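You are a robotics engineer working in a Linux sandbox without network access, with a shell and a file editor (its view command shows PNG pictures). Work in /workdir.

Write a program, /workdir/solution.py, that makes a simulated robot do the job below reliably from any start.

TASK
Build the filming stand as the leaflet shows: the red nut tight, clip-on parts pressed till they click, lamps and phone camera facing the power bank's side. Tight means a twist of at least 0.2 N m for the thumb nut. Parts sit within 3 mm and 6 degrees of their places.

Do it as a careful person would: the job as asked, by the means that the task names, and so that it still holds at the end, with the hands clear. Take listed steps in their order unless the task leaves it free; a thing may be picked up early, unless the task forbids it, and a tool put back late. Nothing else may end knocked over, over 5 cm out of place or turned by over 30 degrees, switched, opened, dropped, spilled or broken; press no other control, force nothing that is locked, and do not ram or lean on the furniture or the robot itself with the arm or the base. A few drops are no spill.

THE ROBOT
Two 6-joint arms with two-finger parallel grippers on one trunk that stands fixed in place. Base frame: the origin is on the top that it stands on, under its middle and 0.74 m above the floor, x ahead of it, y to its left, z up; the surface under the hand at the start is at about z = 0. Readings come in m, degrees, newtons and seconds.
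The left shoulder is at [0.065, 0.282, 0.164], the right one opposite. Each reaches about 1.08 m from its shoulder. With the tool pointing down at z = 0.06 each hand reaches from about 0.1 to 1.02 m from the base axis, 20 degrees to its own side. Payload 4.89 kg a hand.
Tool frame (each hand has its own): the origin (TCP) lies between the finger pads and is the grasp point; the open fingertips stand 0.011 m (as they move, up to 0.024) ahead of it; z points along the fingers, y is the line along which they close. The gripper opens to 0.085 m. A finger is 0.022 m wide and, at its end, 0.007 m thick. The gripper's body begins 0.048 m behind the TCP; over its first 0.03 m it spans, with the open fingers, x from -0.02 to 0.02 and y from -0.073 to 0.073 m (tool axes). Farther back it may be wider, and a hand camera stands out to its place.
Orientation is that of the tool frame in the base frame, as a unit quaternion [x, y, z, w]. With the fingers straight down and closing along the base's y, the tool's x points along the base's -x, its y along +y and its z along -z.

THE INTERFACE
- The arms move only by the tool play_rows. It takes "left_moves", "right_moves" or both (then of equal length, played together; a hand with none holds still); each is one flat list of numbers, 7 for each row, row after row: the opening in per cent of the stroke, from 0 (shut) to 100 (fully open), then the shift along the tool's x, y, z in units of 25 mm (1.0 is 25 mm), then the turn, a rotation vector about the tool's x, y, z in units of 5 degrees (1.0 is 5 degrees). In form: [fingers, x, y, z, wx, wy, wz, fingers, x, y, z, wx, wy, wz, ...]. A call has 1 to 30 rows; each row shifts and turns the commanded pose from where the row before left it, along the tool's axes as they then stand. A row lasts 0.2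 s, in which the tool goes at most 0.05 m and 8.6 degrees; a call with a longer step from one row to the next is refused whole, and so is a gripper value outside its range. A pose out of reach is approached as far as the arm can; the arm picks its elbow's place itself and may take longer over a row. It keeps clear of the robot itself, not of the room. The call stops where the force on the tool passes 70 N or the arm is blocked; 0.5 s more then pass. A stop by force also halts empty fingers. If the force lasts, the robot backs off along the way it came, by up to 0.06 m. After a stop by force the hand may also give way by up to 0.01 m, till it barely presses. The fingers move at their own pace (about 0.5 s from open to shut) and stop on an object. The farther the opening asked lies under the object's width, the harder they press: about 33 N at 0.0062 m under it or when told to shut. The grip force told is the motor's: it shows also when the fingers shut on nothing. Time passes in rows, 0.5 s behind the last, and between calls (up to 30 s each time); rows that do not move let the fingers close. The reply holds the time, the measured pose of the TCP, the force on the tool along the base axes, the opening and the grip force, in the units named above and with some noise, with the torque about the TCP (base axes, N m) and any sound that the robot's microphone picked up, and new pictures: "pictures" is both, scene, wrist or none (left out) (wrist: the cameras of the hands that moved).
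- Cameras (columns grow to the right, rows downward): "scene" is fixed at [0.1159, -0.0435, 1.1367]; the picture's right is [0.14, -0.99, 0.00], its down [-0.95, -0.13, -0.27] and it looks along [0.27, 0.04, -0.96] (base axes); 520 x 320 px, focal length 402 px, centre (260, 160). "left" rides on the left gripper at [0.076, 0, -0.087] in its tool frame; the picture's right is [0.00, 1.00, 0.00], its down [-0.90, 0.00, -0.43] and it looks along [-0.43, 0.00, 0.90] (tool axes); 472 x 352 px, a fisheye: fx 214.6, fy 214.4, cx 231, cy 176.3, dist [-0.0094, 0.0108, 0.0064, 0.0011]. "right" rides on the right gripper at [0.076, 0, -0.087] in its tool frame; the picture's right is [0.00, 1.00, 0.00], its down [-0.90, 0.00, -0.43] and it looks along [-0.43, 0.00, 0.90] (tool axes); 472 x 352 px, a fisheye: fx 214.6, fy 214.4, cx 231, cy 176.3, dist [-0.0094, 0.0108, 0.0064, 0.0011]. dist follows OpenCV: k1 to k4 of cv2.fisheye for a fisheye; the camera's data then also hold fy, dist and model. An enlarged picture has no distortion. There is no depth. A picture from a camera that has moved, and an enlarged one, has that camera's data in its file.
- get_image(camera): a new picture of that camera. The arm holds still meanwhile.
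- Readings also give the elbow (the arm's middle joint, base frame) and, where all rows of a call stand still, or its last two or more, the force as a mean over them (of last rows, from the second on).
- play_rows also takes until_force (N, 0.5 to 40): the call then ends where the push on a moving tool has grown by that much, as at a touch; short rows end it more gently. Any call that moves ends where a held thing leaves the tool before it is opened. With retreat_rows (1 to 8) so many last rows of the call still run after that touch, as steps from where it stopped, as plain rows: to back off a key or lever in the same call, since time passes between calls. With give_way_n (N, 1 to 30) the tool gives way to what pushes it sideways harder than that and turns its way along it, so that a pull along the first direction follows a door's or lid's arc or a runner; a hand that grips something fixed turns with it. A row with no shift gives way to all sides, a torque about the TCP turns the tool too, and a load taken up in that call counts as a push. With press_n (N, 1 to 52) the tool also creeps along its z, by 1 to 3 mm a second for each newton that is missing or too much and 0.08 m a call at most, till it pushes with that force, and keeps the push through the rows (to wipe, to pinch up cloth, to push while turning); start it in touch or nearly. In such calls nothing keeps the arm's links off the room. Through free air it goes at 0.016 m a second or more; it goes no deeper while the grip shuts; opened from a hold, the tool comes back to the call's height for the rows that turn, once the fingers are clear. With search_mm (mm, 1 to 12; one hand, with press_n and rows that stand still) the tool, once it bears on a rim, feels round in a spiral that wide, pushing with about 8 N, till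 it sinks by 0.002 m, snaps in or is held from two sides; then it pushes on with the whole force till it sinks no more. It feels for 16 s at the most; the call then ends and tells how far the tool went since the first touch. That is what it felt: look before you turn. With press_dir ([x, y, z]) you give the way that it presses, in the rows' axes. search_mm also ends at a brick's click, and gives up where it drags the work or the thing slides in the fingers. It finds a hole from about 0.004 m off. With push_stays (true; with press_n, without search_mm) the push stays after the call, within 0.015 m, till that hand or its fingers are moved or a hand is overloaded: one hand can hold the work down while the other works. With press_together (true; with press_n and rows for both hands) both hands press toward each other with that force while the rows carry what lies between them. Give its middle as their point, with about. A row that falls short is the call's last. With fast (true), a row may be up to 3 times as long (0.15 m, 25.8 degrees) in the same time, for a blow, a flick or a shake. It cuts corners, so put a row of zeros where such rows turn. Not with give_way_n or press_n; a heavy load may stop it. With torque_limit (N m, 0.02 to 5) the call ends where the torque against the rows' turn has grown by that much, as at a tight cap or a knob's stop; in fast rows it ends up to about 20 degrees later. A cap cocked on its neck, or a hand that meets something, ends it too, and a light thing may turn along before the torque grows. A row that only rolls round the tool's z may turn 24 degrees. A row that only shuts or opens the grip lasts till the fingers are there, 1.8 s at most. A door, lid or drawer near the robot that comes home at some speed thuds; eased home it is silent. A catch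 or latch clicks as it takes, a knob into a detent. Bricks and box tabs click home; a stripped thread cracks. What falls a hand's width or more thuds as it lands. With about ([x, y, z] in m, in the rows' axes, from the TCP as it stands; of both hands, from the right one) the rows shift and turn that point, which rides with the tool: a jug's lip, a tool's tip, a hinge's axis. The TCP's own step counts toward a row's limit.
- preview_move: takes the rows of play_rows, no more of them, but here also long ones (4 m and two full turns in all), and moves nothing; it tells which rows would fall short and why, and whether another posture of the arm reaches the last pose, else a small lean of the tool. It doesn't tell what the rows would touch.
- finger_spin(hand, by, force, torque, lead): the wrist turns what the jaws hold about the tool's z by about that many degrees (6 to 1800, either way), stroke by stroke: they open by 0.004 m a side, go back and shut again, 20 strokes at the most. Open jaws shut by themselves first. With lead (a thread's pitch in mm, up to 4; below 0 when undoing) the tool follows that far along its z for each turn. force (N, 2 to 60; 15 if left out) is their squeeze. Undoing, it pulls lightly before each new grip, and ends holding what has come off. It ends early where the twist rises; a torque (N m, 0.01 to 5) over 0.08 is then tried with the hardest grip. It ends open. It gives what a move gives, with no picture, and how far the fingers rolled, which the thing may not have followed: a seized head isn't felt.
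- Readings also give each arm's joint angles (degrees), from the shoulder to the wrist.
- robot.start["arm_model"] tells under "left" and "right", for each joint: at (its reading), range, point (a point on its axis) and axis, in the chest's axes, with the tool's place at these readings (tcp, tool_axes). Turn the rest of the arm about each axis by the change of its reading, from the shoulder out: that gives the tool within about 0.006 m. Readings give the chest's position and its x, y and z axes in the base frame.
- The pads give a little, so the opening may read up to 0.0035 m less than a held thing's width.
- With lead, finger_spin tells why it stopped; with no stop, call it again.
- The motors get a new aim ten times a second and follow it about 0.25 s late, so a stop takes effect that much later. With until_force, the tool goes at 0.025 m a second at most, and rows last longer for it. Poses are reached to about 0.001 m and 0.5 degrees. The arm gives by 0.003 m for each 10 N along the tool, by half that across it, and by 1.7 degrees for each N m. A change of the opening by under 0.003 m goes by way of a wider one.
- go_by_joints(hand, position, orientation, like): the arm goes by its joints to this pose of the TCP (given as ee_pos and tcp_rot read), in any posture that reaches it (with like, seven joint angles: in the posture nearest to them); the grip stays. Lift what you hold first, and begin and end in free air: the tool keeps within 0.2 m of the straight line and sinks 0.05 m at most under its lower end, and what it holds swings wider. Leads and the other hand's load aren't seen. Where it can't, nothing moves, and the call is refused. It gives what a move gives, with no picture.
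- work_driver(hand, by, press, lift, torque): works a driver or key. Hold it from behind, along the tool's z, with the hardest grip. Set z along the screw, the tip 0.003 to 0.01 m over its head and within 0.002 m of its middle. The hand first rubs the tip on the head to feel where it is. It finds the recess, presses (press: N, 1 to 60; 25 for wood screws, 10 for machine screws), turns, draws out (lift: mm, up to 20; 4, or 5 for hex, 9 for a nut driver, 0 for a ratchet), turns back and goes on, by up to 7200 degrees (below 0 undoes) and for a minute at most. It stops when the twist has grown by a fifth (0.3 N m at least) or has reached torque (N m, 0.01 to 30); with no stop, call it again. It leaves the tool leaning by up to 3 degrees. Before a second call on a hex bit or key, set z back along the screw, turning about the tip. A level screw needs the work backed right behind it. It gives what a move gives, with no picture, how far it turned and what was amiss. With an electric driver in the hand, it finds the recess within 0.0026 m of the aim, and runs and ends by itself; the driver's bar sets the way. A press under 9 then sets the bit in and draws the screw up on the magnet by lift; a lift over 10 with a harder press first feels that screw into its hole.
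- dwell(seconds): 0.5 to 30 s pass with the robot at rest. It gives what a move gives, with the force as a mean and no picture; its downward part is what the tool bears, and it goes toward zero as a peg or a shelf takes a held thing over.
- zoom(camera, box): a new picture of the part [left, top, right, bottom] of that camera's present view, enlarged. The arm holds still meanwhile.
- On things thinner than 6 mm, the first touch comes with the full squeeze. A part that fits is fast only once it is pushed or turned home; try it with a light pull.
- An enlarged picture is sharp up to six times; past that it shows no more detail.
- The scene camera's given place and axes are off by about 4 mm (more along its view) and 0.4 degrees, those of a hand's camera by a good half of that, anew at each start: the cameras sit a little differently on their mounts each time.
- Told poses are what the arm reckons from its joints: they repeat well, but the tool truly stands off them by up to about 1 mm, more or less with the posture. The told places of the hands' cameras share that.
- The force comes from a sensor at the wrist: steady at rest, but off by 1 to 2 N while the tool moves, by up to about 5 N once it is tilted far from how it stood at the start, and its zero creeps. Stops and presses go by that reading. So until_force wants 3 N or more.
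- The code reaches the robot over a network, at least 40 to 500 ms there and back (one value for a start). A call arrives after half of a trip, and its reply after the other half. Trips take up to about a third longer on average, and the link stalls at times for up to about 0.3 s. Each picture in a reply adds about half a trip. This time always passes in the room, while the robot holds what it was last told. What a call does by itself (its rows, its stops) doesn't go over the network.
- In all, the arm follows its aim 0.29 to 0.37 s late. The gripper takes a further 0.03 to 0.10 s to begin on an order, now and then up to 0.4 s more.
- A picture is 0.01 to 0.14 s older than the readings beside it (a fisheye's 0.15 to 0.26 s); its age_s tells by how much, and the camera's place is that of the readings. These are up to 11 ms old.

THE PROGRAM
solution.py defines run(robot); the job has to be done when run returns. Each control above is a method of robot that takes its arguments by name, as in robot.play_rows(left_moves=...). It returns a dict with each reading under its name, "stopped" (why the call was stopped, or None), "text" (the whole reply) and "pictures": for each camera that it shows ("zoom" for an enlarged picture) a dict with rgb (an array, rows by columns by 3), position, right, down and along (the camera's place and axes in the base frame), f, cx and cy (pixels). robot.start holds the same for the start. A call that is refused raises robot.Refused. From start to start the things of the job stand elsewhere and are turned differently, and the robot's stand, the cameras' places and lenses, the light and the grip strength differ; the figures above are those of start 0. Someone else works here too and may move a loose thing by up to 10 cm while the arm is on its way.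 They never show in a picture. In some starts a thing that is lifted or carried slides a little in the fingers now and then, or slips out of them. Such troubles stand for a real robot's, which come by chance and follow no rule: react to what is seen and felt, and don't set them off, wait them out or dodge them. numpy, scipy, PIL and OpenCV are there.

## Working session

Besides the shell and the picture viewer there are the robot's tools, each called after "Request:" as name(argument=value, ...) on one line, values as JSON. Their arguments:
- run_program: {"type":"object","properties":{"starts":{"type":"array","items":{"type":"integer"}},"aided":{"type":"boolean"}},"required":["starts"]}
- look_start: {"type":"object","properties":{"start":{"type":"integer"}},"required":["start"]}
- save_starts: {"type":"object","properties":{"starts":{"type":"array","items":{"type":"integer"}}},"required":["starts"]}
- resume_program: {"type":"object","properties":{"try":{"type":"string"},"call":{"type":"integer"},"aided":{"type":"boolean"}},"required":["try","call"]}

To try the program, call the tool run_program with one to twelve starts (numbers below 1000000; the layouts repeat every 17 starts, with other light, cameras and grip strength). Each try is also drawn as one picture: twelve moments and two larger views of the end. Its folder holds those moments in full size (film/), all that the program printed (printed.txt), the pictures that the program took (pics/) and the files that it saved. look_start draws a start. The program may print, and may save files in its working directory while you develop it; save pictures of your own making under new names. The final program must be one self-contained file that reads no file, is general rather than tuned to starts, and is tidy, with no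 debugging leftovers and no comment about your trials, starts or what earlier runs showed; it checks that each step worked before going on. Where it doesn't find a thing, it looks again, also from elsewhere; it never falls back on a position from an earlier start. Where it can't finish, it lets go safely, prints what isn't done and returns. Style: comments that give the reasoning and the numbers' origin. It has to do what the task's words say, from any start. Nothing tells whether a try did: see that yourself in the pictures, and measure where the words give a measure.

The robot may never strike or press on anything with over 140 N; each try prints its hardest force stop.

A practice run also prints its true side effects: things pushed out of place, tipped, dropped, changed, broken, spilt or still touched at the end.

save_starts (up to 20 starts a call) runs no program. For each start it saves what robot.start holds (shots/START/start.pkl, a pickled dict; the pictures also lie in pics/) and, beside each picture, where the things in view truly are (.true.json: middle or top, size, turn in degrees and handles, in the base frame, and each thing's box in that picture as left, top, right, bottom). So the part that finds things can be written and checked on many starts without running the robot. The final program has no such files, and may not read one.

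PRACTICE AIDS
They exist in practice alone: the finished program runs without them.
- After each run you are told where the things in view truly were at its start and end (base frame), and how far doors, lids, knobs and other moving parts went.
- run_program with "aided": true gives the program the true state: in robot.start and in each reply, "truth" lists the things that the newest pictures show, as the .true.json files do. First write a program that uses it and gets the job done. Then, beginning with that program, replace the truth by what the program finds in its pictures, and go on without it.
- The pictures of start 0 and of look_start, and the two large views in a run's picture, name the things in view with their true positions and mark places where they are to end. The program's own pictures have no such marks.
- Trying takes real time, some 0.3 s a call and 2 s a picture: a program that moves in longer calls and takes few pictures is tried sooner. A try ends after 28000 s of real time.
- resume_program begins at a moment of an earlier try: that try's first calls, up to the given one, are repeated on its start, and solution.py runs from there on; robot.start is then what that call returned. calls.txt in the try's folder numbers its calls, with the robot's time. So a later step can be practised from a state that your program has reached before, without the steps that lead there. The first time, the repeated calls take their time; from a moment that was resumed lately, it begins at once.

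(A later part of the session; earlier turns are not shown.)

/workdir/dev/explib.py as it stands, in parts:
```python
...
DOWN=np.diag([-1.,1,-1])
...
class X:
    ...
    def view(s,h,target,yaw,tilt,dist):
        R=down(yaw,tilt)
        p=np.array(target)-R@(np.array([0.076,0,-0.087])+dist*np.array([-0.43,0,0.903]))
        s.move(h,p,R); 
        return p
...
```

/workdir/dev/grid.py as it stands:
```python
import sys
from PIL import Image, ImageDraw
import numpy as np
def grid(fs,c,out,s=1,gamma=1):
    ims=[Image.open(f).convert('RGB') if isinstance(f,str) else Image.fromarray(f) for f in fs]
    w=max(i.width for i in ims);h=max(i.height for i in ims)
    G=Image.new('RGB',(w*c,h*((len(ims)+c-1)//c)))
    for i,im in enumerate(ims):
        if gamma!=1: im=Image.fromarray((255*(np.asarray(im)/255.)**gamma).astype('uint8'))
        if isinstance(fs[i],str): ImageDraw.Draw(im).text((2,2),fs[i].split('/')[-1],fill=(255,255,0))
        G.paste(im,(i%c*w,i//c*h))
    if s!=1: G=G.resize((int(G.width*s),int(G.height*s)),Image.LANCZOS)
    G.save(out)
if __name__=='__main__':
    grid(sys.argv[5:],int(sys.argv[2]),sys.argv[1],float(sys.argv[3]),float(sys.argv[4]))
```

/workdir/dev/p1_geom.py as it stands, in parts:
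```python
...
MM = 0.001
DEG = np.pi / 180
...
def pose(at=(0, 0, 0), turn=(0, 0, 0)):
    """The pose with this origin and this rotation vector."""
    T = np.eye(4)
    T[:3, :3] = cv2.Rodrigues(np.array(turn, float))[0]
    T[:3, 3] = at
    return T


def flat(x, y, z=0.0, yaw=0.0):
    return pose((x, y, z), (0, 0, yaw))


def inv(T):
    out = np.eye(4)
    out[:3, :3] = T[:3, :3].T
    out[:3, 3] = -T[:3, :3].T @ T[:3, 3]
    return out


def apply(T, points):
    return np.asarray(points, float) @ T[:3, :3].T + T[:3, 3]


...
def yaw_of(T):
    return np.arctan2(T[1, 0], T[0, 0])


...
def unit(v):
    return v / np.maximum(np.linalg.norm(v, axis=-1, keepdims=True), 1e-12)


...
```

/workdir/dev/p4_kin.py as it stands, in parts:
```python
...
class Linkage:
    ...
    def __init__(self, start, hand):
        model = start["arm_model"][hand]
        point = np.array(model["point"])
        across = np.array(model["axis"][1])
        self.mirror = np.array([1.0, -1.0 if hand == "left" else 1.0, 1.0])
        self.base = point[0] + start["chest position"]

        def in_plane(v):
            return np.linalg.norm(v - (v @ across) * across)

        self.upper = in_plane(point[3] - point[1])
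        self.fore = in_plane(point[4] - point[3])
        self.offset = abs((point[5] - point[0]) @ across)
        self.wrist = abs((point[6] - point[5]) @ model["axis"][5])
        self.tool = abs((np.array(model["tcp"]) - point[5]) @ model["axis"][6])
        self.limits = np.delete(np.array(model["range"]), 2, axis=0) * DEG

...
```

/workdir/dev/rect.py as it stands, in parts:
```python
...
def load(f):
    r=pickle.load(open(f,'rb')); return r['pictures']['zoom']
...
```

```bash
cd /workdir
cat > dev/p2_shape.py <<'EOF'
# ----------------------------------------------------------------------------
# Shapes: unions of boxes and upright round solids, given in mm
# ----------------------------------------------------------------------------

def box(x0, x1, y0, y1, z0, z1, tint, bevel=0.6):
    return dict(lo=np.array([x0, y0, z0]) * MM, hi=np.array([x1, y1, z1]) * MM,
                tint=tint, bevel=bevel * MM, radii=None)


def disc(x, y, radius, z0, z1, tint, top=None):
    """A cylinder, or a cone's frustum if the top radius is given."""
    top = radius if top is None else top
    r = min(radius, top)
    solid = box(x - r, x + r, y - r, y + r, z0, z1, tint, 0)
    solid["radii"] = (radius * MM, top * MM)
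    return solid


def frame(x, y, outer, inner, z0, z1, tint):
    """Four walls round a rectangular hole; the sizes are half widths."""
    (ox, oy), (ix, iy) = outer, inner
    return [box(x - ox, x + ox, y - oy, y - iy, z0, z1, tint, 0.3),
            box(x - ox, x + ox, y + iy, y + oy, z0, z1, tint, 0.3),
            box(x - ox, x - ix, y - iy, y + iy, z0, z1, tint, 0.3),
            box(x + ix, x + ox, y - iy, y + iy, z0, z1, tint, 0.3)]


def bore(x, y, radius, z, up=1):
    """The rim of a round hole in a level face that looks up (1) or down (-1)."""
    return np.array([x, y, z]) * MM, radius * MM, up


class Shape:
    """What a thing hides, what it bumps into and which edges it shows."""

    def __init__(self, solids, bores=(), spacing=1.5):
        self.solids, self.bores, self.spacing = solids, bores, spacing * MM
        self.lo = np.array([s["lo"] for s in solids])
        self.hi = np.array([s["hi"] for s in solids])
        self.round = np.array([s["radii"] is not None for s in solids])
        self.mid, self.half = (self.lo + self.hi) / 2, (self.hi - self.lo) / 2
        self.low, self.high = self.lo.min(0), self.hi.max(0)
        self.centre = (self.low + self.high) / 2
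        self.reach = np.linalg.norm(self.high - self.centre)
        self.sharp = None

    def distance(self, points):
        """Signed distance of points (own frame) from the surface."""
        d = points[:, None] - self.mid
        q = np.abs(d) - self.half
        if self.round.any():
            ring = np.hypot(d[:, self.round, 0], d[:, self.round, 1]) - self.half[self.round, 0]
            q[:, self.round, 0], q[:, self.round, 1] = ring, -1.0
        return (np.linalg.norm(np.maximum(q, 0), axis=2) + np.minimum(q.max(2), 0)).min(1)

    def first_hit(self, eye, points, shrink=0.25 * MM):
        """For each line from the eye to a point (own frame): the share of it that
        lies before the first solid (inf if it meets none), and that solid."""
        d = (points - eye)[:, None]
        d = np.where(np.abs(d) < 1e-9, 1e-9, d)
        a, b = (self.lo + shrink - eye) / d, (self.hi - shrink - eye) / d
        enter, leave = np.minimum(a, b), np.maximum(a, b)
        if self.round.any():
            o = (eye - self.mid[self.round])[:, :2]
            dd = (d[..., :2] ** 2).sum(2)
            near = -(d[..., :2] * o).sum(2) / dd
            room = near ** 2 - ((o ** 2).sum(1) - (self.half[self.round, 0] - shrink) ** 2) / dd
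            span = np.where(room > 0, np.sqrt(np.abs(room)), -1e3)
            enter[:, self.round, :2] = (near - span)[..., None]
            leave[:, self.round, :2] = (near + span)[..., None]
        enter, leave = enter.max(2), leave.min(2)
        enter = np.where((enter < leave) & (leave > 0), enter, np.inf)
        return enter.min(1), enter.argmin(1)

    def hides(self, eye, points, shrink=0.25 * MM):
        return self.first_hit(eye, points, shrink)[0] < 1

    def _sharp_edges(self):
        """Points on the outward edges, each with its two faces' normals and its bevel."""
        rows = []
        for s in self.solids:
            mid, half = (s["lo"] + s["hi"]) / 2, (s["hi"] - s["lo"]) / 2
            if s["radii"] is None:
                for k, a, b in itertools.product(range(3), (-1, 1), (-1, 1)):
                    along, n1, n2 = np.eye(3)[k], a * np.eye(3)[k - 1], b * np.eye(3)[k - 2]
                    count = int(2 * half[k] / self.spacing)
                    for t in (np.arange(count) - (count - 1) / 2) * self.spacing:
                        rows.append([*(mid + (n1 + n2) * half + t * along), *n1, *n2, s["bevel"]])
            else:
                for radius, up in zip(s["radii"], (-1, 1)):
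                    for n in self._circle(radius):
                        rows.append([*(mid + radius * n + (0, 0, up * half[2])), *n, 0, 0, up, 0])
        rows = np.array(rows)
        # An edge is real where the three quarters round it are empty.
        p, n1, n2 = rows[:, :3], rows[:, 3:6], rows[:, 6:9]
        step = 0.2 * MM
        real = np.all([self.distance(p + step * (a * n1 + b * n2)) > 0
                       for a, b in ((1, 1), (1, -1), (-1, 1))], axis=0)
        rims = [[*(mid + radius * n), *-n, 0, 0, up, 0]
                for mid, radius, up in self.bores for n in self._circle(radius)]
        return np.vstack([rows[real]] + rims)

    def _circle(self, radius):
        angles = np.linspace(0, 2 * np.pi, max(8, int(2 * np.pi * radius / self.spacing)), endpoint=False)
        return np.stack([np.cos(angles), np.sin(angles), 0 * angles], axis=1)

    def edges(self, eye):
        """The edge points seen from the eye (own frame): places, tangents and
        whether each is an outline rather than a crease between two seen faces."""
        if self.sharp is None:
            self.sharp = self._sharp_edges()
        p, n1, n2, bevel = np.split(self.sharp, [3, 6, 9], axis=1)
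        sight = unit(eye - p)
        c1, c2 = (sight * n1).sum(1, keepdims=True), (sight * n2).sum(1, keepdims=True)
        outline = c1 * c2 < 0
        # On a rounded edge the outline lies where the sight line grazes it.
        graze = unit(np.abs(c2) * n1 + np.abs(c1) * n2)
        p = p + bevel * (np.where(outline, graze, unit(n1 + n2)) - n1 - n2)
        probe = self.sharp[:, :3] + 0.1 * MM * (n1 + n2)
        facing = np.maximum(c1, c2)[:, 0] > 0.03
        found = [(p[facing], np.cross(n1, n2)[facing], outline[facing, 0], probe[facing])]
        for s in self.solids:
            if s["radii"] is None:
                continue
            mid = (s["lo"] + s["hi"]) / 2
            (r0, r1), height = s["radii"], s["hi"][2] - s["lo"][2]
            off = eye - (mid[0], mid[1], s["lo"][2])
            cosine = (r0 + (r1 - r0) * off[2] / height) / max(np.hypot(off[0], off[1]), 1e-9)
            count = int(height / self.spacing)
            if abs(cosine) >= 1 or not count:
                continue
            share = ((np.arange(count) + 0.5) / count)[:, None]
            for way in (-1, 1):
                angle = np.arctan2(off[1], off[0]) + way * np.arccos(cosine)
                n = np.array([np.cos(angle), np.sin(angle), 0])
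                line = (r1 - r0) * n + (0, 0, height)
                q = eye - off + r0 * n + share * line
                found.append((q, np.tile(unit(line), (count, 1)), np.ones(count, bool), q + 0.1 * MM * n))
        p, tangent, outline, probe = (np.concatenate(column) for column in zip(*found))
        seen = ~self.hides(eye, probe, shrink=0.0)
        return p[seen], tangent[seen], outline[seen]

    def skin(self, spacing):
        """Points spread over the surface."""
        points = []
        for s in self.solids:
            axes = [np.linspace(a, b, max(2, int((b - a) / spacing) + 2)) for a, b in zip(s["lo"], s["hi"])]
            grid = np.stack(np.meshgrid(*axes), -1).reshape(-1, 3)
            grid = grid[((grid == s["lo"]) | (grid == s["hi"])).any(1)]
            if s["radii"] is not None:
                mid = (s["lo"] + s["hi"])[:2] / 2
                d = grid[:, :2] - mid
                grid[:, :2] = mid + unit(d) * np.abs(d).max(1, keepdims=True)
            points.append(grid)
        points = np.vstack(points)
        return points[self.distance(points) > -0.1 * MM]


EOF
cat > dev/p3_view.py <<'EOF'
# ----------------------------------------------------------------------------
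# Pictures, and fitting a shape's edges to them
# ----------------------------------------------------------------------------

class View:
    """One enlarged (hence undistorted) picture with its camera."""

    def __init__(self, picture, camera, mounts, screens=()):
        self.rgb, self.camera, self.mounts = picture["rgb"], camera, mounts
        self.told = pose(picture["position"], Rotation.from_matrix(
            np.array([picture["right"], picture["down"], picture["along"]]).T).as_rotvec())
        self.f = picture["f"]
        self.centre = np.array([picture["cx"], picture["cy"]]) - 0.5
        self.size = np.array(self.rgb.shape[1::-1])
        # (shape, pose) pairs of the robot that may stand in the way
        self.screens = list(screens)
        # The gamma lifts the creases of the near-black parts out of the grain.
        self.soft = cv2.GaussianBlur((self.rgb.astype(np.float32) / 255) ** 0.6, (0, 0), 0.8)

    @property
    def T(self):
        return self.told @ self.mounts[self.camera]

    @property
    def eye(self):
        return self.T[:3, 3]

    def project(self, points, T=None):
        local = apply(inv(self.T if T is None else T), points)
        return local[..., :2] / np.maximum(local[..., 2:], 1e-3) * self.f + self.centre

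    def inside(self, pixels, border=2):
        return ((pixels > border) & (pixels < self.size - 1 - border)).all(-1)

    def blocked(self, points, others=(), shrink=-1.0 * MM):
        """Which points the robot or the other things hide."""
        hidden = np.zeros(len(points), bool)
        sight = unit(points - self.eye)
        for shape, T in self.screens + list(others):
            to = apply(T, shape.centre) - self.eye
            near = ~hidden & (to @ to - (sight @ to) ** 2 < (shape.reach + 0.002) ** 2)
            if near.any():
                back = inv(T)
                hidden[near] = shape.hides(apply(back, self.eye), apply(back, points[near]), shrink)
        return hidden


def sample(image, pixels):
    """Bilinear values of an image at an array of pixel places."""
    flat_pixels = np.clip(pixels.reshape(-1, 2), -10, 4000).astype(np.float32)
    count = len(flat_pixels)
    padded = np.zeros((count // 512 + 1, 512, 2), np.float32)
    padded.reshape(-1, 2)[:count] = flat_pixels
    values = cv2.remap(image, padded, None, cv2.INTER_LINEAR, borderMode=cv2.BORDER_REPLICATE)
    return values.reshape(-1, *image.shape[2:])[:count].reshape(*pixels.shape[:-1], *image.shape[2:])


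class Trace:
    """A shape's visible edge points in one view, and how strong an edge the
    picture shows at each distance across them."""

    def __init__(self, view, shape, T, others, span):
        self.view = view
        local, tangent, outline = shape.edges(apply(inv(T), view.eye))
        points = apply(T, local)
        pixels = view.project(points)
        along = view.project(points + MM * tangent @ T[:3, :3].T) - pixels
        self.scale = view.f / np.linalg.norm(apply(T, shape.centre) - view.eye)  # pixels per m
        length = np.linalg.norm(along, axis=1) / (self.scale * MM)
        keep = view.inside(pixels) & (length > 0.3)
        self.framed = int(keep.sum())
        keep[keep] = ~view.blocked(points[keep], others)
        self.local, self.points, self.pixels = local[keep], points[keep], pixels[keep]
        self.outline = outline[keep]
        along = unit(along[keep])
        self.normal = along[:, ::-1] * (1, -1)
        # Foreshortened edges and creases say less than outlines seen square on.
        self.weight = np.minimum(length[keep], 1) * np.where(self.outline, 1.0, 0.5)
        self.radius = int(np.clip(span * self.scale, 3, 90)) + 1
        across = np.arange(-self.radius - 1, self.radius + 2)[None, :, None] * self.normal[:, None]
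        run = min(2.0, 0.6 * MM * self.scale)
        profile = sum(sample(view.soft, (self.pixels + k * run * along)[:, None] + across)
                      for k in (-1, 0, 1)) / 3
        self.slope = np.linalg.norm(profile[:, 2:] - profile[:, :-2], axis=2) / 2

    def pull(self, motions):
        """Pixels across each edge for a unit of each motion (6-vectors: shift, turn about the origin)."""
        columns = [self.view.project(self.points + 1e-4 * (m[:3] + np.cross(m[3:], self.points))) - self.pixels
                   for m in motions]
        return np.stack([(c * self.normal).sum(1) / 1e-4 for c in columns], axis=1)

    def merit(self):
        """0 to 1 at each distance: a clear edge counts no more than a fair one, and
        only near the crest of its slope, so that a soft shadow counts little."""
        floor = np.median(self.slope, axis=1, keepdims=True) if self.radius > 8 else 0.0
        crest = cv2.dilate(self.slope, np.ones((1, 5), np.uint8))
        rise = np.maximum(self.slope - floor, 0)
        return rise / (rise + FAIR_EDGE) * (self.slope / (crest + 1e-9)) ** 2

    def nearest(self, width):
        """The distance to the most likely edge about each point, and its merit."""
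        s = self.slope
        crest = np.zeros(s.shape, bool)
        crest[:, 1:-1] = (s[:, 1:-1] >= s[:, :-2]) & (s[:, 1:-1] > s[:, 2:])
        offsets = np.arange(-self.radius, self.radius + 1)
        k = np.clip((crest * np.sqrt(s) * np.exp(-0.5 * (offsets / width) ** 2)).argmax(1), 1, len(offsets) - 2)
        rows = np.arange(len(s))
        a, b, c = s[rows, k - 1], s[rows, k], s[rows, k + 1]
        shift = np.clip(0.5 * (a - c) / np.minimum(a - 2 * b + c, -1e-9), -0.5, 0.5)
        return offsets[k] + shift, crest[rows, k] * b ** 2 / (b ** 2 + FAIR_EDGE ** 2)


# The grain's slope is about 0.004 of full scale a pixel, a faint crease's 0.015.
FAIR_EDGE = 0.012


def freedoms(axes, **spans):
    """Motions along (x, y, z) and about (rx, ry, rz) the axes of a pose, each
    with how far it is searched."""
    motions = []
    for name in spans:
        axis = axes[:3, "xyz".index(name[-1])]
        motions.append([*axis, 0, 0, 0] if len(name) == 1 else [*np.cross(axes[:3, 3], axis), *axis])
    return np.array(motions), np.array(list(spans.values()), float)


def nudge(T, motion, pivot):
    """T after a motion, taken as a true turn about the pivot."""
    shift = motion[:3] + np.cross(motion[3:], pivot)
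    return pose(pivot + shift, motion[3:]) @ pose(-pivot) @ T


class Fit:
    """The pose at which a shape's edges lie on those of the pictures.

    The first three freedoms are searched on a grid, then all are refined by
    robust least squares. score is the share of the outline that lies on an
    edge, seen the share of the shape's edge points that were in plain view."""

    def __init__(self, shape, T, views, free, others=(), search=True):
        self.shape, self.T, self.views, self.others = shape, T, views, others
        self.motions, self.spans = free
        self.gone = np.zeros(len(self.spans))
        corners = apply(T, list(itertools.product(*zip(shape.low, shape.high))))
        # How far a unit of each motion moves the shape's farthest corner
        self.lever = np.array([np.linalg.norm(m[:3] + np.cross(m[3:], corners), axis=1).max()
                               for m in self.motions])
        self.score = self.seen = 0.0
        self.traces = []
        if search:
            spans = self.spans[:3]
            while (spans * self.lever[:3]).max() > 1.2 * MM:
                spans = self._search(spans)
        for width in (1.2, 0.8, 0.5, 0.4):
            self._refine(width * MM)

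    def _trace(self, span):
        traces = [Trace(view, self.shape, self.T, self.others, span) for view in self.views]
        self.traces = [t for t in traces if len(t.points) > 5]
        return self.traces

    def _step(self, amounts):
        self.gone += amounts
        self.T = nudge(self.T, amounts @ self.motions, apply(self.T, self.shape.centre))

    def _search(self, spans):
        lengths = spans * self.lever[:3]
        cell = max(lengths.max() / 7, 0.4 * MM)
        axes = [np.linspace(-s, s, 2 * int(np.ceil(n / cell)) + 1) for s, n in zip(spans, lengths)]
        grid = np.stack(np.meshgrid(*axes), -1).reshape(-1, len(spans))
        total = -0.02 * (((grid + self.gone[:3]) / self.spans[:3]) ** 2).mean(1)
        traces = self._trace(np.linalg.norm(lengths))
        for trace in traces:
            blur = max(0.6 * cell * trace.scale, 0.7)
            merit = cv2.dilate(trace.merit(), np.ones((1, 2 * int(blur * 0.7) + 1), np.uint8))
            merit = cv2.GaussianBlur(merit, (2 * int(2 * blur) + 1, 1), 0.6 * blur)
            rows = np.arange(0, len(merit), len(merit) // 250 + 1)
            at = np.rint(grid @ trace.pull(self.motions[:3])[rows].T).astype(int) + trace.radius
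            hits = merit[rows, np.clip(at, 0, 2 * trace.radius)]
            total += hits @ trace.weight[rows] / trace.weight[rows].sum() / len(traces)
        self._step(np.pad(grid[total.argmax()], (0, len(self.spans) - len(spans))))
        return np.minimum(spans, 2.0 * cell / self.lever[:3])

    def _refine(self, width):
        # The spans serve as a weak prior, which holds what the pictures can't tell.
        stiff = np.diag(1 / self.spans ** 2)
        rows, gaps, weights, widths = [], [], [], []
        for trace in self._trace(3 * width):
            tolerance = max(width * trace.scale, 0.9)
            trace.gap, trace.sure = trace.nearest(tolerance)
            rows.append(trace.pull(self.motions) / trace.scale)
            gaps.append(trace.gap / trace.scale)
            weights.append(trace.sure * trace.weight)
            widths.append(np.full(len(trace.gap), tolerance / trace.scale))
        if not rows:
            self.score = self.seen = 0.0
            return
        J, gap, weight, width = (np.concatenate(c) for c in (rows, gaps, weights, widths))
        step = np.zeros(len(self.spans))
        for _ in range(4):
            # Neighbouring points share their errors, so each counts as good to 3 widths only.
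            w = weight / (1 + ((gap - J @ step) / width) ** 2) ** 2 / (3 * width) ** 2
            normal = J.T @ (w[:, None] * J) + stiff
            step = np.linalg.solve(normal, J.T @ (w * gap) - stiff @ self.gone)
        self._step(step)
        self.doubt = np.sqrt(np.diag(np.linalg.inv(normal)))
        full = np.concatenate([t.weight for t in self.traces])
        self.score = float((weight * np.exp(-0.5 * ((gap - J @ step) / width) ** 2)).sum() / full.sum())
        self.seen = max(len(t.points) / len(self.shape.edges(apply(inv(self.T), t.view.eye))[0])
                        for t in self.traces)


EOF
cat > dev/dbg.py <<'EOF'
import numpy as np, cv2
def overlay(view,items,gamma=0.6,scale=1,others=()):
    from lib import Trace
    im=(255*(view.rgb/255.)**gamma).astype('uint8')
    im=cv2.resize(im,None,fx=scale,fy=scale,interpolation=cv2.INTER_CUBIC)
    for shape,T in items:
        t=Trace(view,shape,T,others,0.001)
        for p,o in zip(t.pixels,t.outline):
            x,y=np.rint((p+0.5)*scale-0.5).astype(int)
            im[y:y+2,x:x+2]=(255,0,0) if o else (0,200,255)
    return im
EOF
cat > dev/measure.py <<'EOF'
import sys,pickle,os
os.system('cat /workdir/dev/p1_geom.py /workdir/dev/p2_shape.py /workdir/dev/p3_view.py > /workdir/dev/lib.py')
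sys.path.insert(0,'/workdir/dev')
from lib import *
from dbg import overlay
from grid import grid
from scipy.optimize import least_squares
D='dark'
def foot(d): return Shape([box(-85,85,-68,68,0,d['t'],D,1.0)]+frame(0,d['sy'],(d['so'],)*2,(d['si'],)*2,d['t'],40,D)+frame(0,d['py'],(d['pox'],d['poy']),(d['pix'],d['piy']),d['t'],d['pz'],D))
def bar(d):
    h=d['h'];y=d['hy'];t=d['t']
    return Shape([box(-150,-h,-28,28,0,t,D,.4),box(h,150,-28,28,0,t,D,.4),box(-h,h,-28,y-h,0,t,D,.4),box(-h,h,y+h,28,0,t,D,.4),
      box(-d['rx'],d['rx'],d['ry']-d['rw'],d['ry']+d['rw'],t,d['pz'],D,1.2),disc(d['mx'],d['my'],d['mr'],t,d['pz']-1,D)]+[box(s*d['lx']-d['ll'],s*d['lx']+d['ll'],d['ly']-d['lw'],d['ly']+d['lw'],t,d['pz'],D,1.2) for s in(-1,1)])
def lamp(d):
    S=[box(-d['bx'],d['bx'],-13,13,0,d['z0'],D),box(-27,27,-d['by'],d['by'],d['z0'],66,D),box(-27,27,d['fy'],-d['by'],d['z0'],d['z1'],D)]
    for a,b,c,e in ((-27,-d['sx'],-27,-d['lx']),(d['sx'],27,d['lx'],27)):
        S+=[box(a,b,d['sy'],-d['by'],d['z1'],d['z2'],D),box(c,e,d['fy'],d['sy'],d['z1'],d['z2'],D)]
    return Shape(S)
def mic(d): return Shape([disc(0,0,d['rb'],0,d['zb'],D),disc(0,0,d['r'],d['zb'],d['z1'],D),disc(0,0,d['r2'],d['z1'],d['z2'],D),disc(0,0,d['r2'],d['z2'],75,D,d['r3'])])
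def nut(d): return Shape([disc(0,0,d['r'],0,d['h'],D)],[bore(0,0,d['b'],d['h'])])
def col(d): return Shape([box(-d['s'],d['s'],-d['s'],d['s'],0,d['z0'],D),box(-18,18,-18,18,d['z0'],d['z1'],D),box(-d['b'],d['b'],-d['b'],d['b'],d['z1'],d['z2'],D,1.2),disc(0,0,d['r'],d['z2'],127,D)])
def bank(d): return Shape([box(-46,46,-22,22,0,22,D,2)])
def cradle(d): return Shape([box(-36,36,-d['o'],d['o'],0,d['z'],D),box(-36,36,-d['o'],-d['i'],d['z'],d['h'],D),box(-36,36,d['i'],d['o'],d['z'],d['h'],D)])
def wind(d): return Shape([disc(0,0,d['r'],0,d['z0'],D),disc(0,0,d['r'],d['z0'],d['z1'],D,d['r1']),disc(0,0,d['r1'],d['z1'],40,D,d['r2'])])
def block(d):
    S=[box(-120,120,-50,50,0,d['t'],D)]
    S+=frame(d['px'],d['py'],(d['pox'],d['poy']),(d['pix'],d['piy']),d['t'],d['pz'],D)
    for x in (d['f1'],d['f2']): S+=frame(x,d['fy'],(d['fox'],d['foy']),(d['fix'],d['fiy']),d['t'],d['pz'],D)
    S+=frame(d['cx'],0,(d['co'],)*2,(d['ci'],)*2,d['t'],28,D)
    return Shape(S)
phone=lambda d:Shape([box(-68,68,-4,4,0,66,D,1.5)])
filt=lambda d:Shape([box(-23,23,-1.5,1.5,0,68,D)])
A='/workdir/runs/004_start0/';B='/workdir/runs/005_start3/'
mounts={k:np.eye(4) for k in('r0','l0','r3')}
def V(d,n,c): return View(pickle.load(open(d+n+'.pkl','rb'))['pictures']['zoom'],c,mounts)
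parts={
'foot':[foot,dict(t=16,sy=30,so=16.5,si=10.4,py=-37,pox=51,poy=27,pix=47.5,piy=23.5,pz=22),flat(.326,.092,0,-178*DEG),[V(A,f'foot_{i}','r0') for i in range(4)]],
'bar':[bar,dict(h=7.4,hy=14,t=8,rx=20,ry=-17,rw=3,pz=20,mx=60,my=15,mr=4,lx=122,ll=8,ly=3,lw=4),flat(.481,-.046,.012,-95*DEG),[V(A,n,'r0') for n in 'barm_0 barm_1 barm_2 barr_0 barr_1 barr_2 barl_0 bar_0'.split()]],
'lamp':[lamp,dict(bx=17,z0=12,by=13,fy=-20.6,z1=16,z2=61,sx=23.5,lx=19,sy=-17),flat(.367,-.06,0,48*DEG)@pose((0,.0038,0)),[V(A,f'lamp_{i}','r0') for i in range(5)]],
'mic':[mic,dict(rb=13,zb=13,r=8,z1=55,r2=8,z2=73,r3=6),flat(.355,-.203),[V(A,f'mic_{i}','r0') for i in range(2)]],
'nut':[nut,dict(r=13.2,h=11,b=4.3),flat(.235,-.036),[V(A,f'nut_{i}','r0') for i in range(2)]],
'col':[col,dict(s=10,z0=102,z1=106,b=7,z2=113,r=4),flat(.295,.258,0,81*DEG),[V(A,f'col_{i}','l0') for i in range(3)]],
'bank':[bank,{},flat(.317,.432,0,-46*DEG),[V(A,'bank_0','l0'),V(A,'block_0','l0')]],
'block':[block,dict(t=10,px=-35,py=30,pox=75,poy=11,pix=69,piy=4.6,pz=24,f1=-78,f2=4,fy=-30,fox=30,foy=8,fix=23.6,fiy=2,cx=90,co=19,ci=10.6),flat(.441,.345,0,-93*DEG),[V(A,f'block_{i}','l0') for i in range(2)]],
'phone':[phone,{},flat(.472,.379,.01,-93*DEG),[V(A,f'block_{i}','l0') for i in range(2)]],
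'blue':[filt,{},flat(.414,.425,.01,-93*DEG),[V(A,f'block_{i}','l0') for i in range(2)]],
'orange':[filt,{},flat(.41,.343,.01,-93*DEG),[V(A,f'block_{i}','l0') for i in range(2)]],
'cradle':[cradle,dict(o=10,i=4.4,z=15,h=31),flat(.264,.091,0,-168*DEG),[V(B,f'cradle_{i}','r3') for i in range(4)]],
'wind':[wind,dict(r=16,z0=27,z1=35,r1=13.5,r2=7),flat(.496,-.388),[V(B,f'wind_{i}','r3') for i in range(2)]],
}
def free(T,s,yaw=True): return freedoms(T,x=s,y=s,rz=s*10) if yaw else freedoms(T,x=s,y=s)
ROUND=('mic','nut','wind')
# stage 1: mounts from independent fits per view
def calib(cam,names,it=3):
  for _ in range(it):
    obs=[]
    for j,n in enumerate(names):
        fn,d,T,views=parts[n]; S=fn(d)
        for v in views:
            F=Fit(S,T,[v],free(T,.004,n not in ROUND))
            for t in F.traces: obs.append((j,v,t.local,t.pixels+t.gap[:,None]*t.normal,t.normal,t.sure*t.weight*(abs(t.gap)<3),t.scale))
    def res(x):
        M=pose(x[:3],x[3:6]); r=[x[:3]/.003,x[3:6]/.005]
        for j,v,l,m,nr,w,sc in obs:
            T=parts[names[j]][2]@flat(x[6+3*j],x[7+3*j],0,x[8+3*j])
            r.append(((v.project(apply(T,l),v.told@M)-m)*nr).sum(1)*w/sc/.0003)
        r.append(x[6:]/.05)
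        return np.concatenate(r)
    x=least_squares(res,np.zeros(6+3*len(names)),loss='cauchy',x_scale=.001).x
    mounts[cam]=pose(x[:3],x[3:6])
    for j,n in enumerate(names): parts[n][2]=parts[n][2]@flat(x[6+3*j],x[7+3*j],0,x[8+3*j])
  print(cam,np.round(x[:3]*1000,2),np.round(x[3:6]/DEG,3))
def dims(n):
    fn,d,T,views=parts[n]
    oth=[(parts[k][0](parts[k][1]),parts[k][2]) for k in('phone','blue','orange','block') if k!=n and n in('phone','blue','orange','block')]
    for w in (1.2,.8,.5):
      for k in d:
        vals=d[k]+np.linspace(-w,w,9); sc=[]
        for val in vals:
            S=fn({**d,k:val}); s=0
            for v in views:
                t=Trace(v,S,parts[n][2],oth,.0003)
                if len(t.points): r=t.slope[:,t.radius]; s+=((r/(r+.02)-.25)*t.weight).sum()
            sc.append(s)
        d[k]=round(float(vals[np.argmax(sc)]),2)
      F=Fit(fn(d),parts[n][2],views,free(parts[n][2],.002,n not in ROUND),oth); parts[n][2]=F.T
    print(n,d,np.round(F.T[:3,3],4),round(yaw_of(F.T)/DEG,2),round(F.score,2))
if __name__=='__main__':
    calib('r0',['foot','bar','lamp','nut']); calib('l0',['col','bank','phone','blue','orange']); calib('r3',['cradle','wind'])
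    for n in parts: dims(n)
    calib('r0',['foot','bar','lamp','nut'],1); calib('l0',['col','bank','phone','blue','orange','block'],1)
    pickle.dump((mounts,{n:(p[1],p[2]) for n,p in parts.items()}),open('/tmp/meas.pkl','wb'))
    ims=[overlay(parts[n][3][i],[(parts[n][0](parts[n][1]),parts[n][2])]) for n,i in [('foot',1),('bar',2),('bar',5),('lamp',1),('mic',0),('col',1),('block',1),('cradle',2),('wind',1)]]
    grid(ims,3,'/tmp/a.png')
EOF
time python3 dev/measure.py
```

```text
r0 [0.97 0.59 2.46] [ 0.188  0.004 -0.046]
l0 [ 1.16 -1.24 -2.98] [0.001 0.036 0.286]
r3 [-0.62 -1.18 -1.75] [-0.202 -0.045 -0.053]
foot {'t': 16.3, 'sy': 30.0, 'so': 16.8, 'si': 10.6, 'py': -36.2, 'pox': 50.88, 'poy': 26.88, 'pix': 47.1, 'piy': 23.32, 'pz': 22.93} [0.3266 0.0927 0.    ] -177.52 0.73
bar {'h': 7.28, 'hy': 14.12, 't': 8.1, 'rx': 19.88, 'ry': -17.0, 'rw': 3.0, 'pz': 18.2, 'mx': 59.7, 'my': 15.5, 'mr': 3.88, 'lx': 122.0, 'll': 8.25, 'ly': 2.1, 'lw': 3.88} [ 0.4811 -0.0453  0.012 ] -94.54 0.77
lamp {'bx': 17.12, 'z0': 11.8, 'by': 13.0, 'fy': -20.6, 'z1': 16.77, 'z2': 60.27, 'sx': 23.73, 'lx': 19.12, 'sy': -17.52} [ 0.3643 -0.0571  0.    ] 48.68 0.8
mic {'rb': 12.4, 'zb': 12.82, 'r': 8.57, 'z1': 56.4, 'r2': 7.3, 'z2': 72.72, 'r3': 7.0} [ 0.3546 -0.2028  0.    ] 0.0 0.58
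nut {'r': 13.4, 'h': 10.5, 'b': 4.1} [ 0.2347 -0.0356  0.    ] 0.03 0.85
col {'s': 10.12, 'z0': 102.3, 'z1': 106.9, 'b': 7.0, 'z2': 113.42, 'r': 4.0} [0.2954 0.2561 0.    ] 81.15 0.63
bank {} [0.318  0.4339 0.    ] -45.88 0.91
block {'t': 9.9, 'px': -35.17, 'py': 28.68, 'pox': 74.9, 'poy': 10.95, 'pix': 67.55, 'piy': 4.9, 'pz': 26.5, 'f1': -79.5, 'f2': 2.5, 'fy': -31.25, 'fox': 30.6, 'foy': 8.0, 'fix': 25.3, 'fiy': 2.3, 'cx': 91.5, 'co': 18.88, 'ci': 11.0} [0.4418 0.3477 0.    ] -92.81 0.6
phone {} [0.4725 0.3811 0.01  ] -92.48 0.83
blue {} [0.4146 0.4269 0.01  ] -92.55 0.9
orange {} [0.411  0.3453 0.01  ] -92.48 0.88
cradle {'o': 10.0, 'i': 4.33, 'z': 15.18, 'h': 30.88} [0.2649 0.0911 0.    ] -167.96 0.92
wind {'r': 16.0, 'z0': 28.6, 'z1': 34.8, 'r1': 13.8, 'r2': 6.8} [ 0.4966 -0.3888  0.    ] 0.02 0.58
r0 [1.1  0.45 2.42] [ 0.153 -0.026 -0.023]
l0 [ 1.03 -3.01 -2.6 ] [-0.555  0.202 -0.192]
real	0m55.294s
user	1m1.787s
sys	0m0.391s
```

View /tmp/a.png

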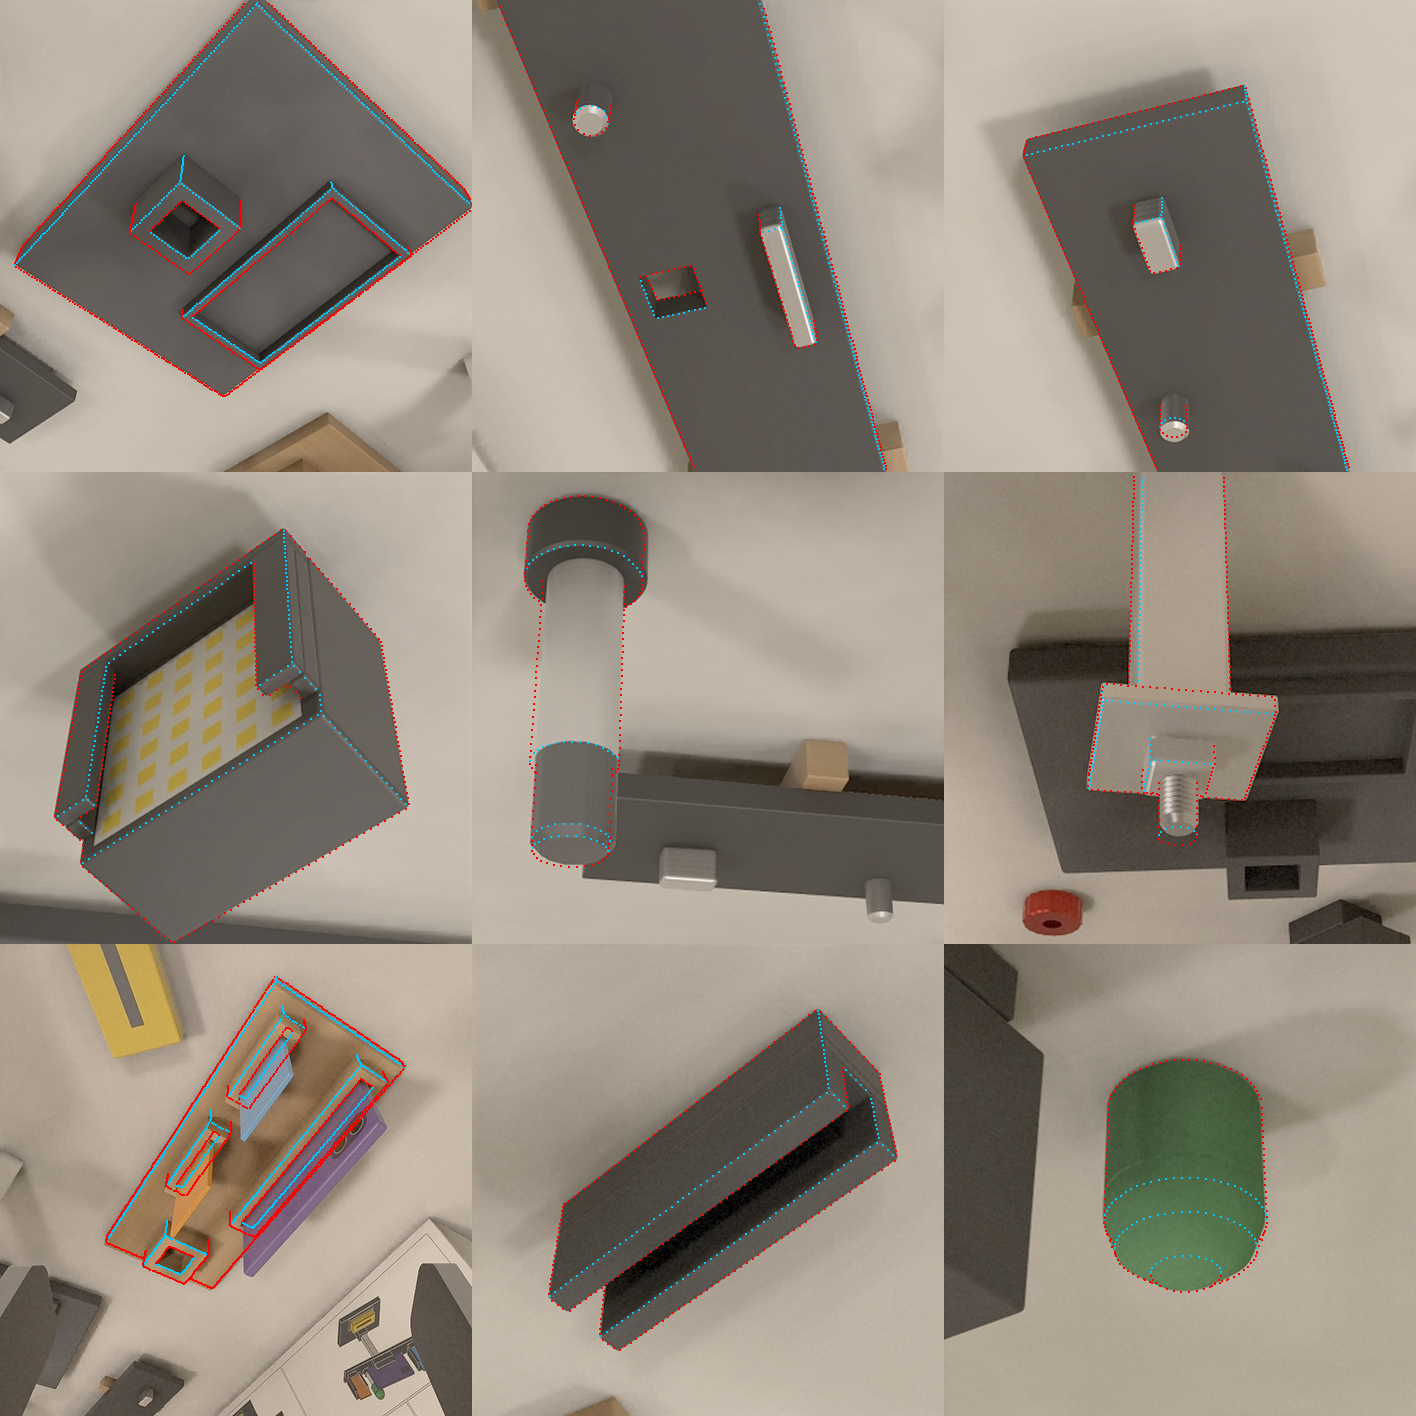

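```bash
cd /workdir; ls dev runs
cat > /tmp/m2.py <<'EOF'
import sys; sys.path.insert(0,'/workdir/dev')
from measure import *
m,P=pickle.load(open('/tmp/meas.pkl','rb')); mounts.update(m)
for n in P: parts[n][1],parts[n][2]=P[n]
def ortho(v,T,u,w,org,ur,vr,s,step=2):
    U,W=np.meshgrid(np.arange(ur[0],ur[1],1/s),np.arange(vr[1],vr[0],-1/s))
    Q=apply(T,(np.array(org)+U[...,None]*np.array(u)+W[...,None]*np.array(w))/1000)
    uv=v.project(Q).astype('f4')
    im=cv2.remap(v.rgb,uv[...,0],uv[...,1],cv2.INTER_CUBIC); im=(255*(im/255)**0.55).astype('uint8')
    for a in range(int(np.ceil(ur[0]/step))*step,ur[1],step):
        x=int((a-ur[0])*s); im[::8,x]=(255,0,0)
        if a%(2*step)==0: cv2.putText(im,str(a),(x,10),0,.35,(0,0,255))
    for a in range(int(np.ceil(vr[0]/step))*step+step,vr[1],step):
        y=int((vr[1]-a)*s); im[y,::8]=(255,0,0)
        if a%(2*step)==0: cv2.putText(im,str(a),(0,y),0,.35,(0,0,255))
    return im
b=parts['bar'];l=parts['lamp'];mi=parts['mic']
for n in('bar',):
  # pegs: triangulate top heights by matching two views on trial planes
  for name,c,i,j in (('mic',(60,14),0,2),('mic',(60,14),0,1),('rail',(0,-17),0,2),('lamp',(122,2),3,5),('lamp',(122,2),3,4)):
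    out=[]
    for z in np.arange(16,22,.5):
        cs=[]
        for k in (i,j):
            U,W=np.meshgrid(np.arange(-25,25,.1),np.arange(-8,8,.1))
            uv=b[3][k].project(apply(b[2],np.stack([U+c[0],W+c[1],0*U+z],-1)/1000)).astype('f4')
            g=cv2.remap(b[3][k].rgb,uv[...,0],uv[...,1],cv2.INTER_LINEAR).mean(2); mk=(g>.6*g[60:100,230:270].mean())&(abs(U)<(22 if name=='rail' else 10))
            cs.append([U[mk].mean()+c[0],W[mk].mean()+c[1]])
        out.append((np.linalg.norm(np.subtract(*cs)),z,np.round(cs,2).tolist()))
    print(name,min(out))
ims=[ortho(b[3][4],b[2],(1,0,0),(0,0,1),(0,-2,0),(108,136),(2,26),16),
 ortho(b[3][0],b[2],(1,0,0),(0,1,0),(0,0,19),(48,72),(2,26),16),
 ortho(l[3][3],l[2],(1,0,0),(0,1,0),(0,0,60.3),(12,34),(-26,-6),19),
 ortho(mi[3][0],mi[2]@flat(0,0,0,20*DEG),(0,1,0),(0,0,1),(0,0,0),(-25,25),(-10,84),4.5,5)]
grid(ims,4,'/tmp/a.png')
EOF
python3 /tmp/m2.py
```

```text
dev:
dbg.py
explib.py
grid.py
lib.py
measure.py
p1_geom.py
p2_shape.py
p3_view.py
p4_kin.py
rect.py

runs:
002_start0
003_start0
004_start0
005_start3
mic (np.float64(0.09230027922865093), np.float64(18.5), [[60.28, 15.34], [60.27, 15.25]])
mic (np.float64(1.023482410443093), np.float64(21.5), [[59.7, 15.14], [59.96, 16.13]])
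rail (np.float64(0.17587215346110988), np.float64(17.0), [[-0.15, -16.94], [-0.23, -17.1]])
lamp (np.float64(0.07297372510562701), np.float64(18.0), [[121.88, 2.06], [121.94, 2.02]])
lamp (np.float64(0.42724941510880504), np.float64(18.0), [[121.88, 2.06], [122.29, 1.96]])
```

View /tmp/a.png

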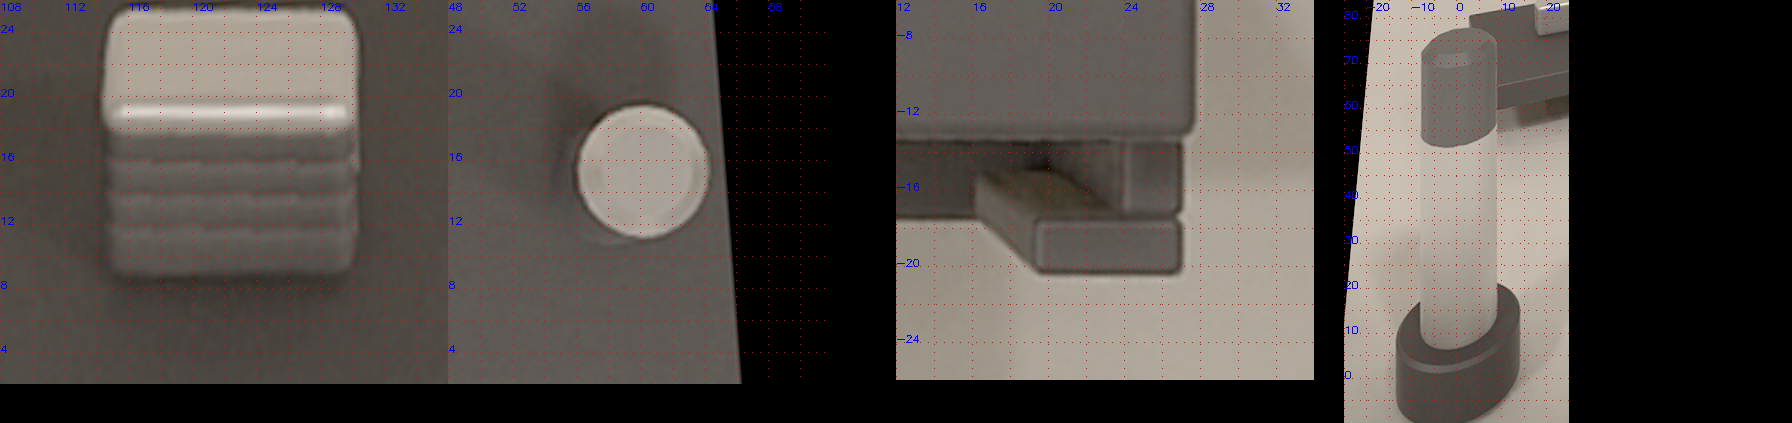

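```bash
cd /workdir
cat dev/explib.py > solution.py; cat >> solution.py <<'EOF'
def run(robot):
    x=X(robot); h='right'
    def show(tag,r): 
        R=Rot.from_quat(r[h+'_tcp_rot']).as_matrix()
        print(tag,r['t'],r[h+'_ee_pos'],np.round(np.degrees(Rot.from_matrix(R@DOWN.T).as_rotvec()),2),r[h+'_wrist_force'],r['stopped'])
    show('start',robot.start)
    P=lambda rows,**k:robot.play_rows(right_moves=[float(v) for r in rows for v in r],**k)
    Z=[100,0,0,0,0,0,0]
    show('x-0.18 z+0.04',P([[100,1.8,0,-.4,0,0,0]]*4))
    show('dwell',robot.dwell(seconds=.5)); show('dwell',robot.dwell(seconds=1))
    show('zero',P([Z]))
    show('yaw-80',P([[100,0,0,0,0,0,1.6]]*10)); show('dwell',robot.dwell(seconds=.5)); show('zero',P([Z]))
    show('yaw0',P([[100,0,0,0,0,0,-1.6]]*10)); show('zero',P([Z]));show('zero',P([Z]))
    show('tilt24',P([[100,0,0,0,0,1.6,0]]*3)); show('zero',P([Z]));show('zero',P([Z]))
    show('tilt0',P([[100,0,0,0,0,-1.6,0]]*3+[Z]*2)); show('zero',P([Z]))
    for i in range(4): show('y+0.25mm',P([[100,0,.01,0,0,0,0]]))
    for i in range(3): show('y-0.5mm',P([[100,0,-.02,0,0,0,0]]))
    for i in range(4): show('rz 0.2',P([[100,0,0,0,0,0,.04]]))
    for i in range(4): show('ry 0.2',P([[100,0,0,0,0,.04,0]]))
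    show('back',P([[100,0,0,0,0,-.16,0],[100,0,0,0,0,0,-.16]]))
    for rows in ([[100,0,0,4,0,0,0]],[[100,14,-4,8,0,0,0]],[[100,14,9,8,0,0,0]],[[100,0,0,0,0,0,40]],[[100,-8,21,4,0,0,0]]):
        r=robot.preview_move(right_moves=[float(v) for q in rows for v in q]); print(r)
    print(robot.dwell(seconds=.5).keys())
EOF
```

```text
(no output)
```

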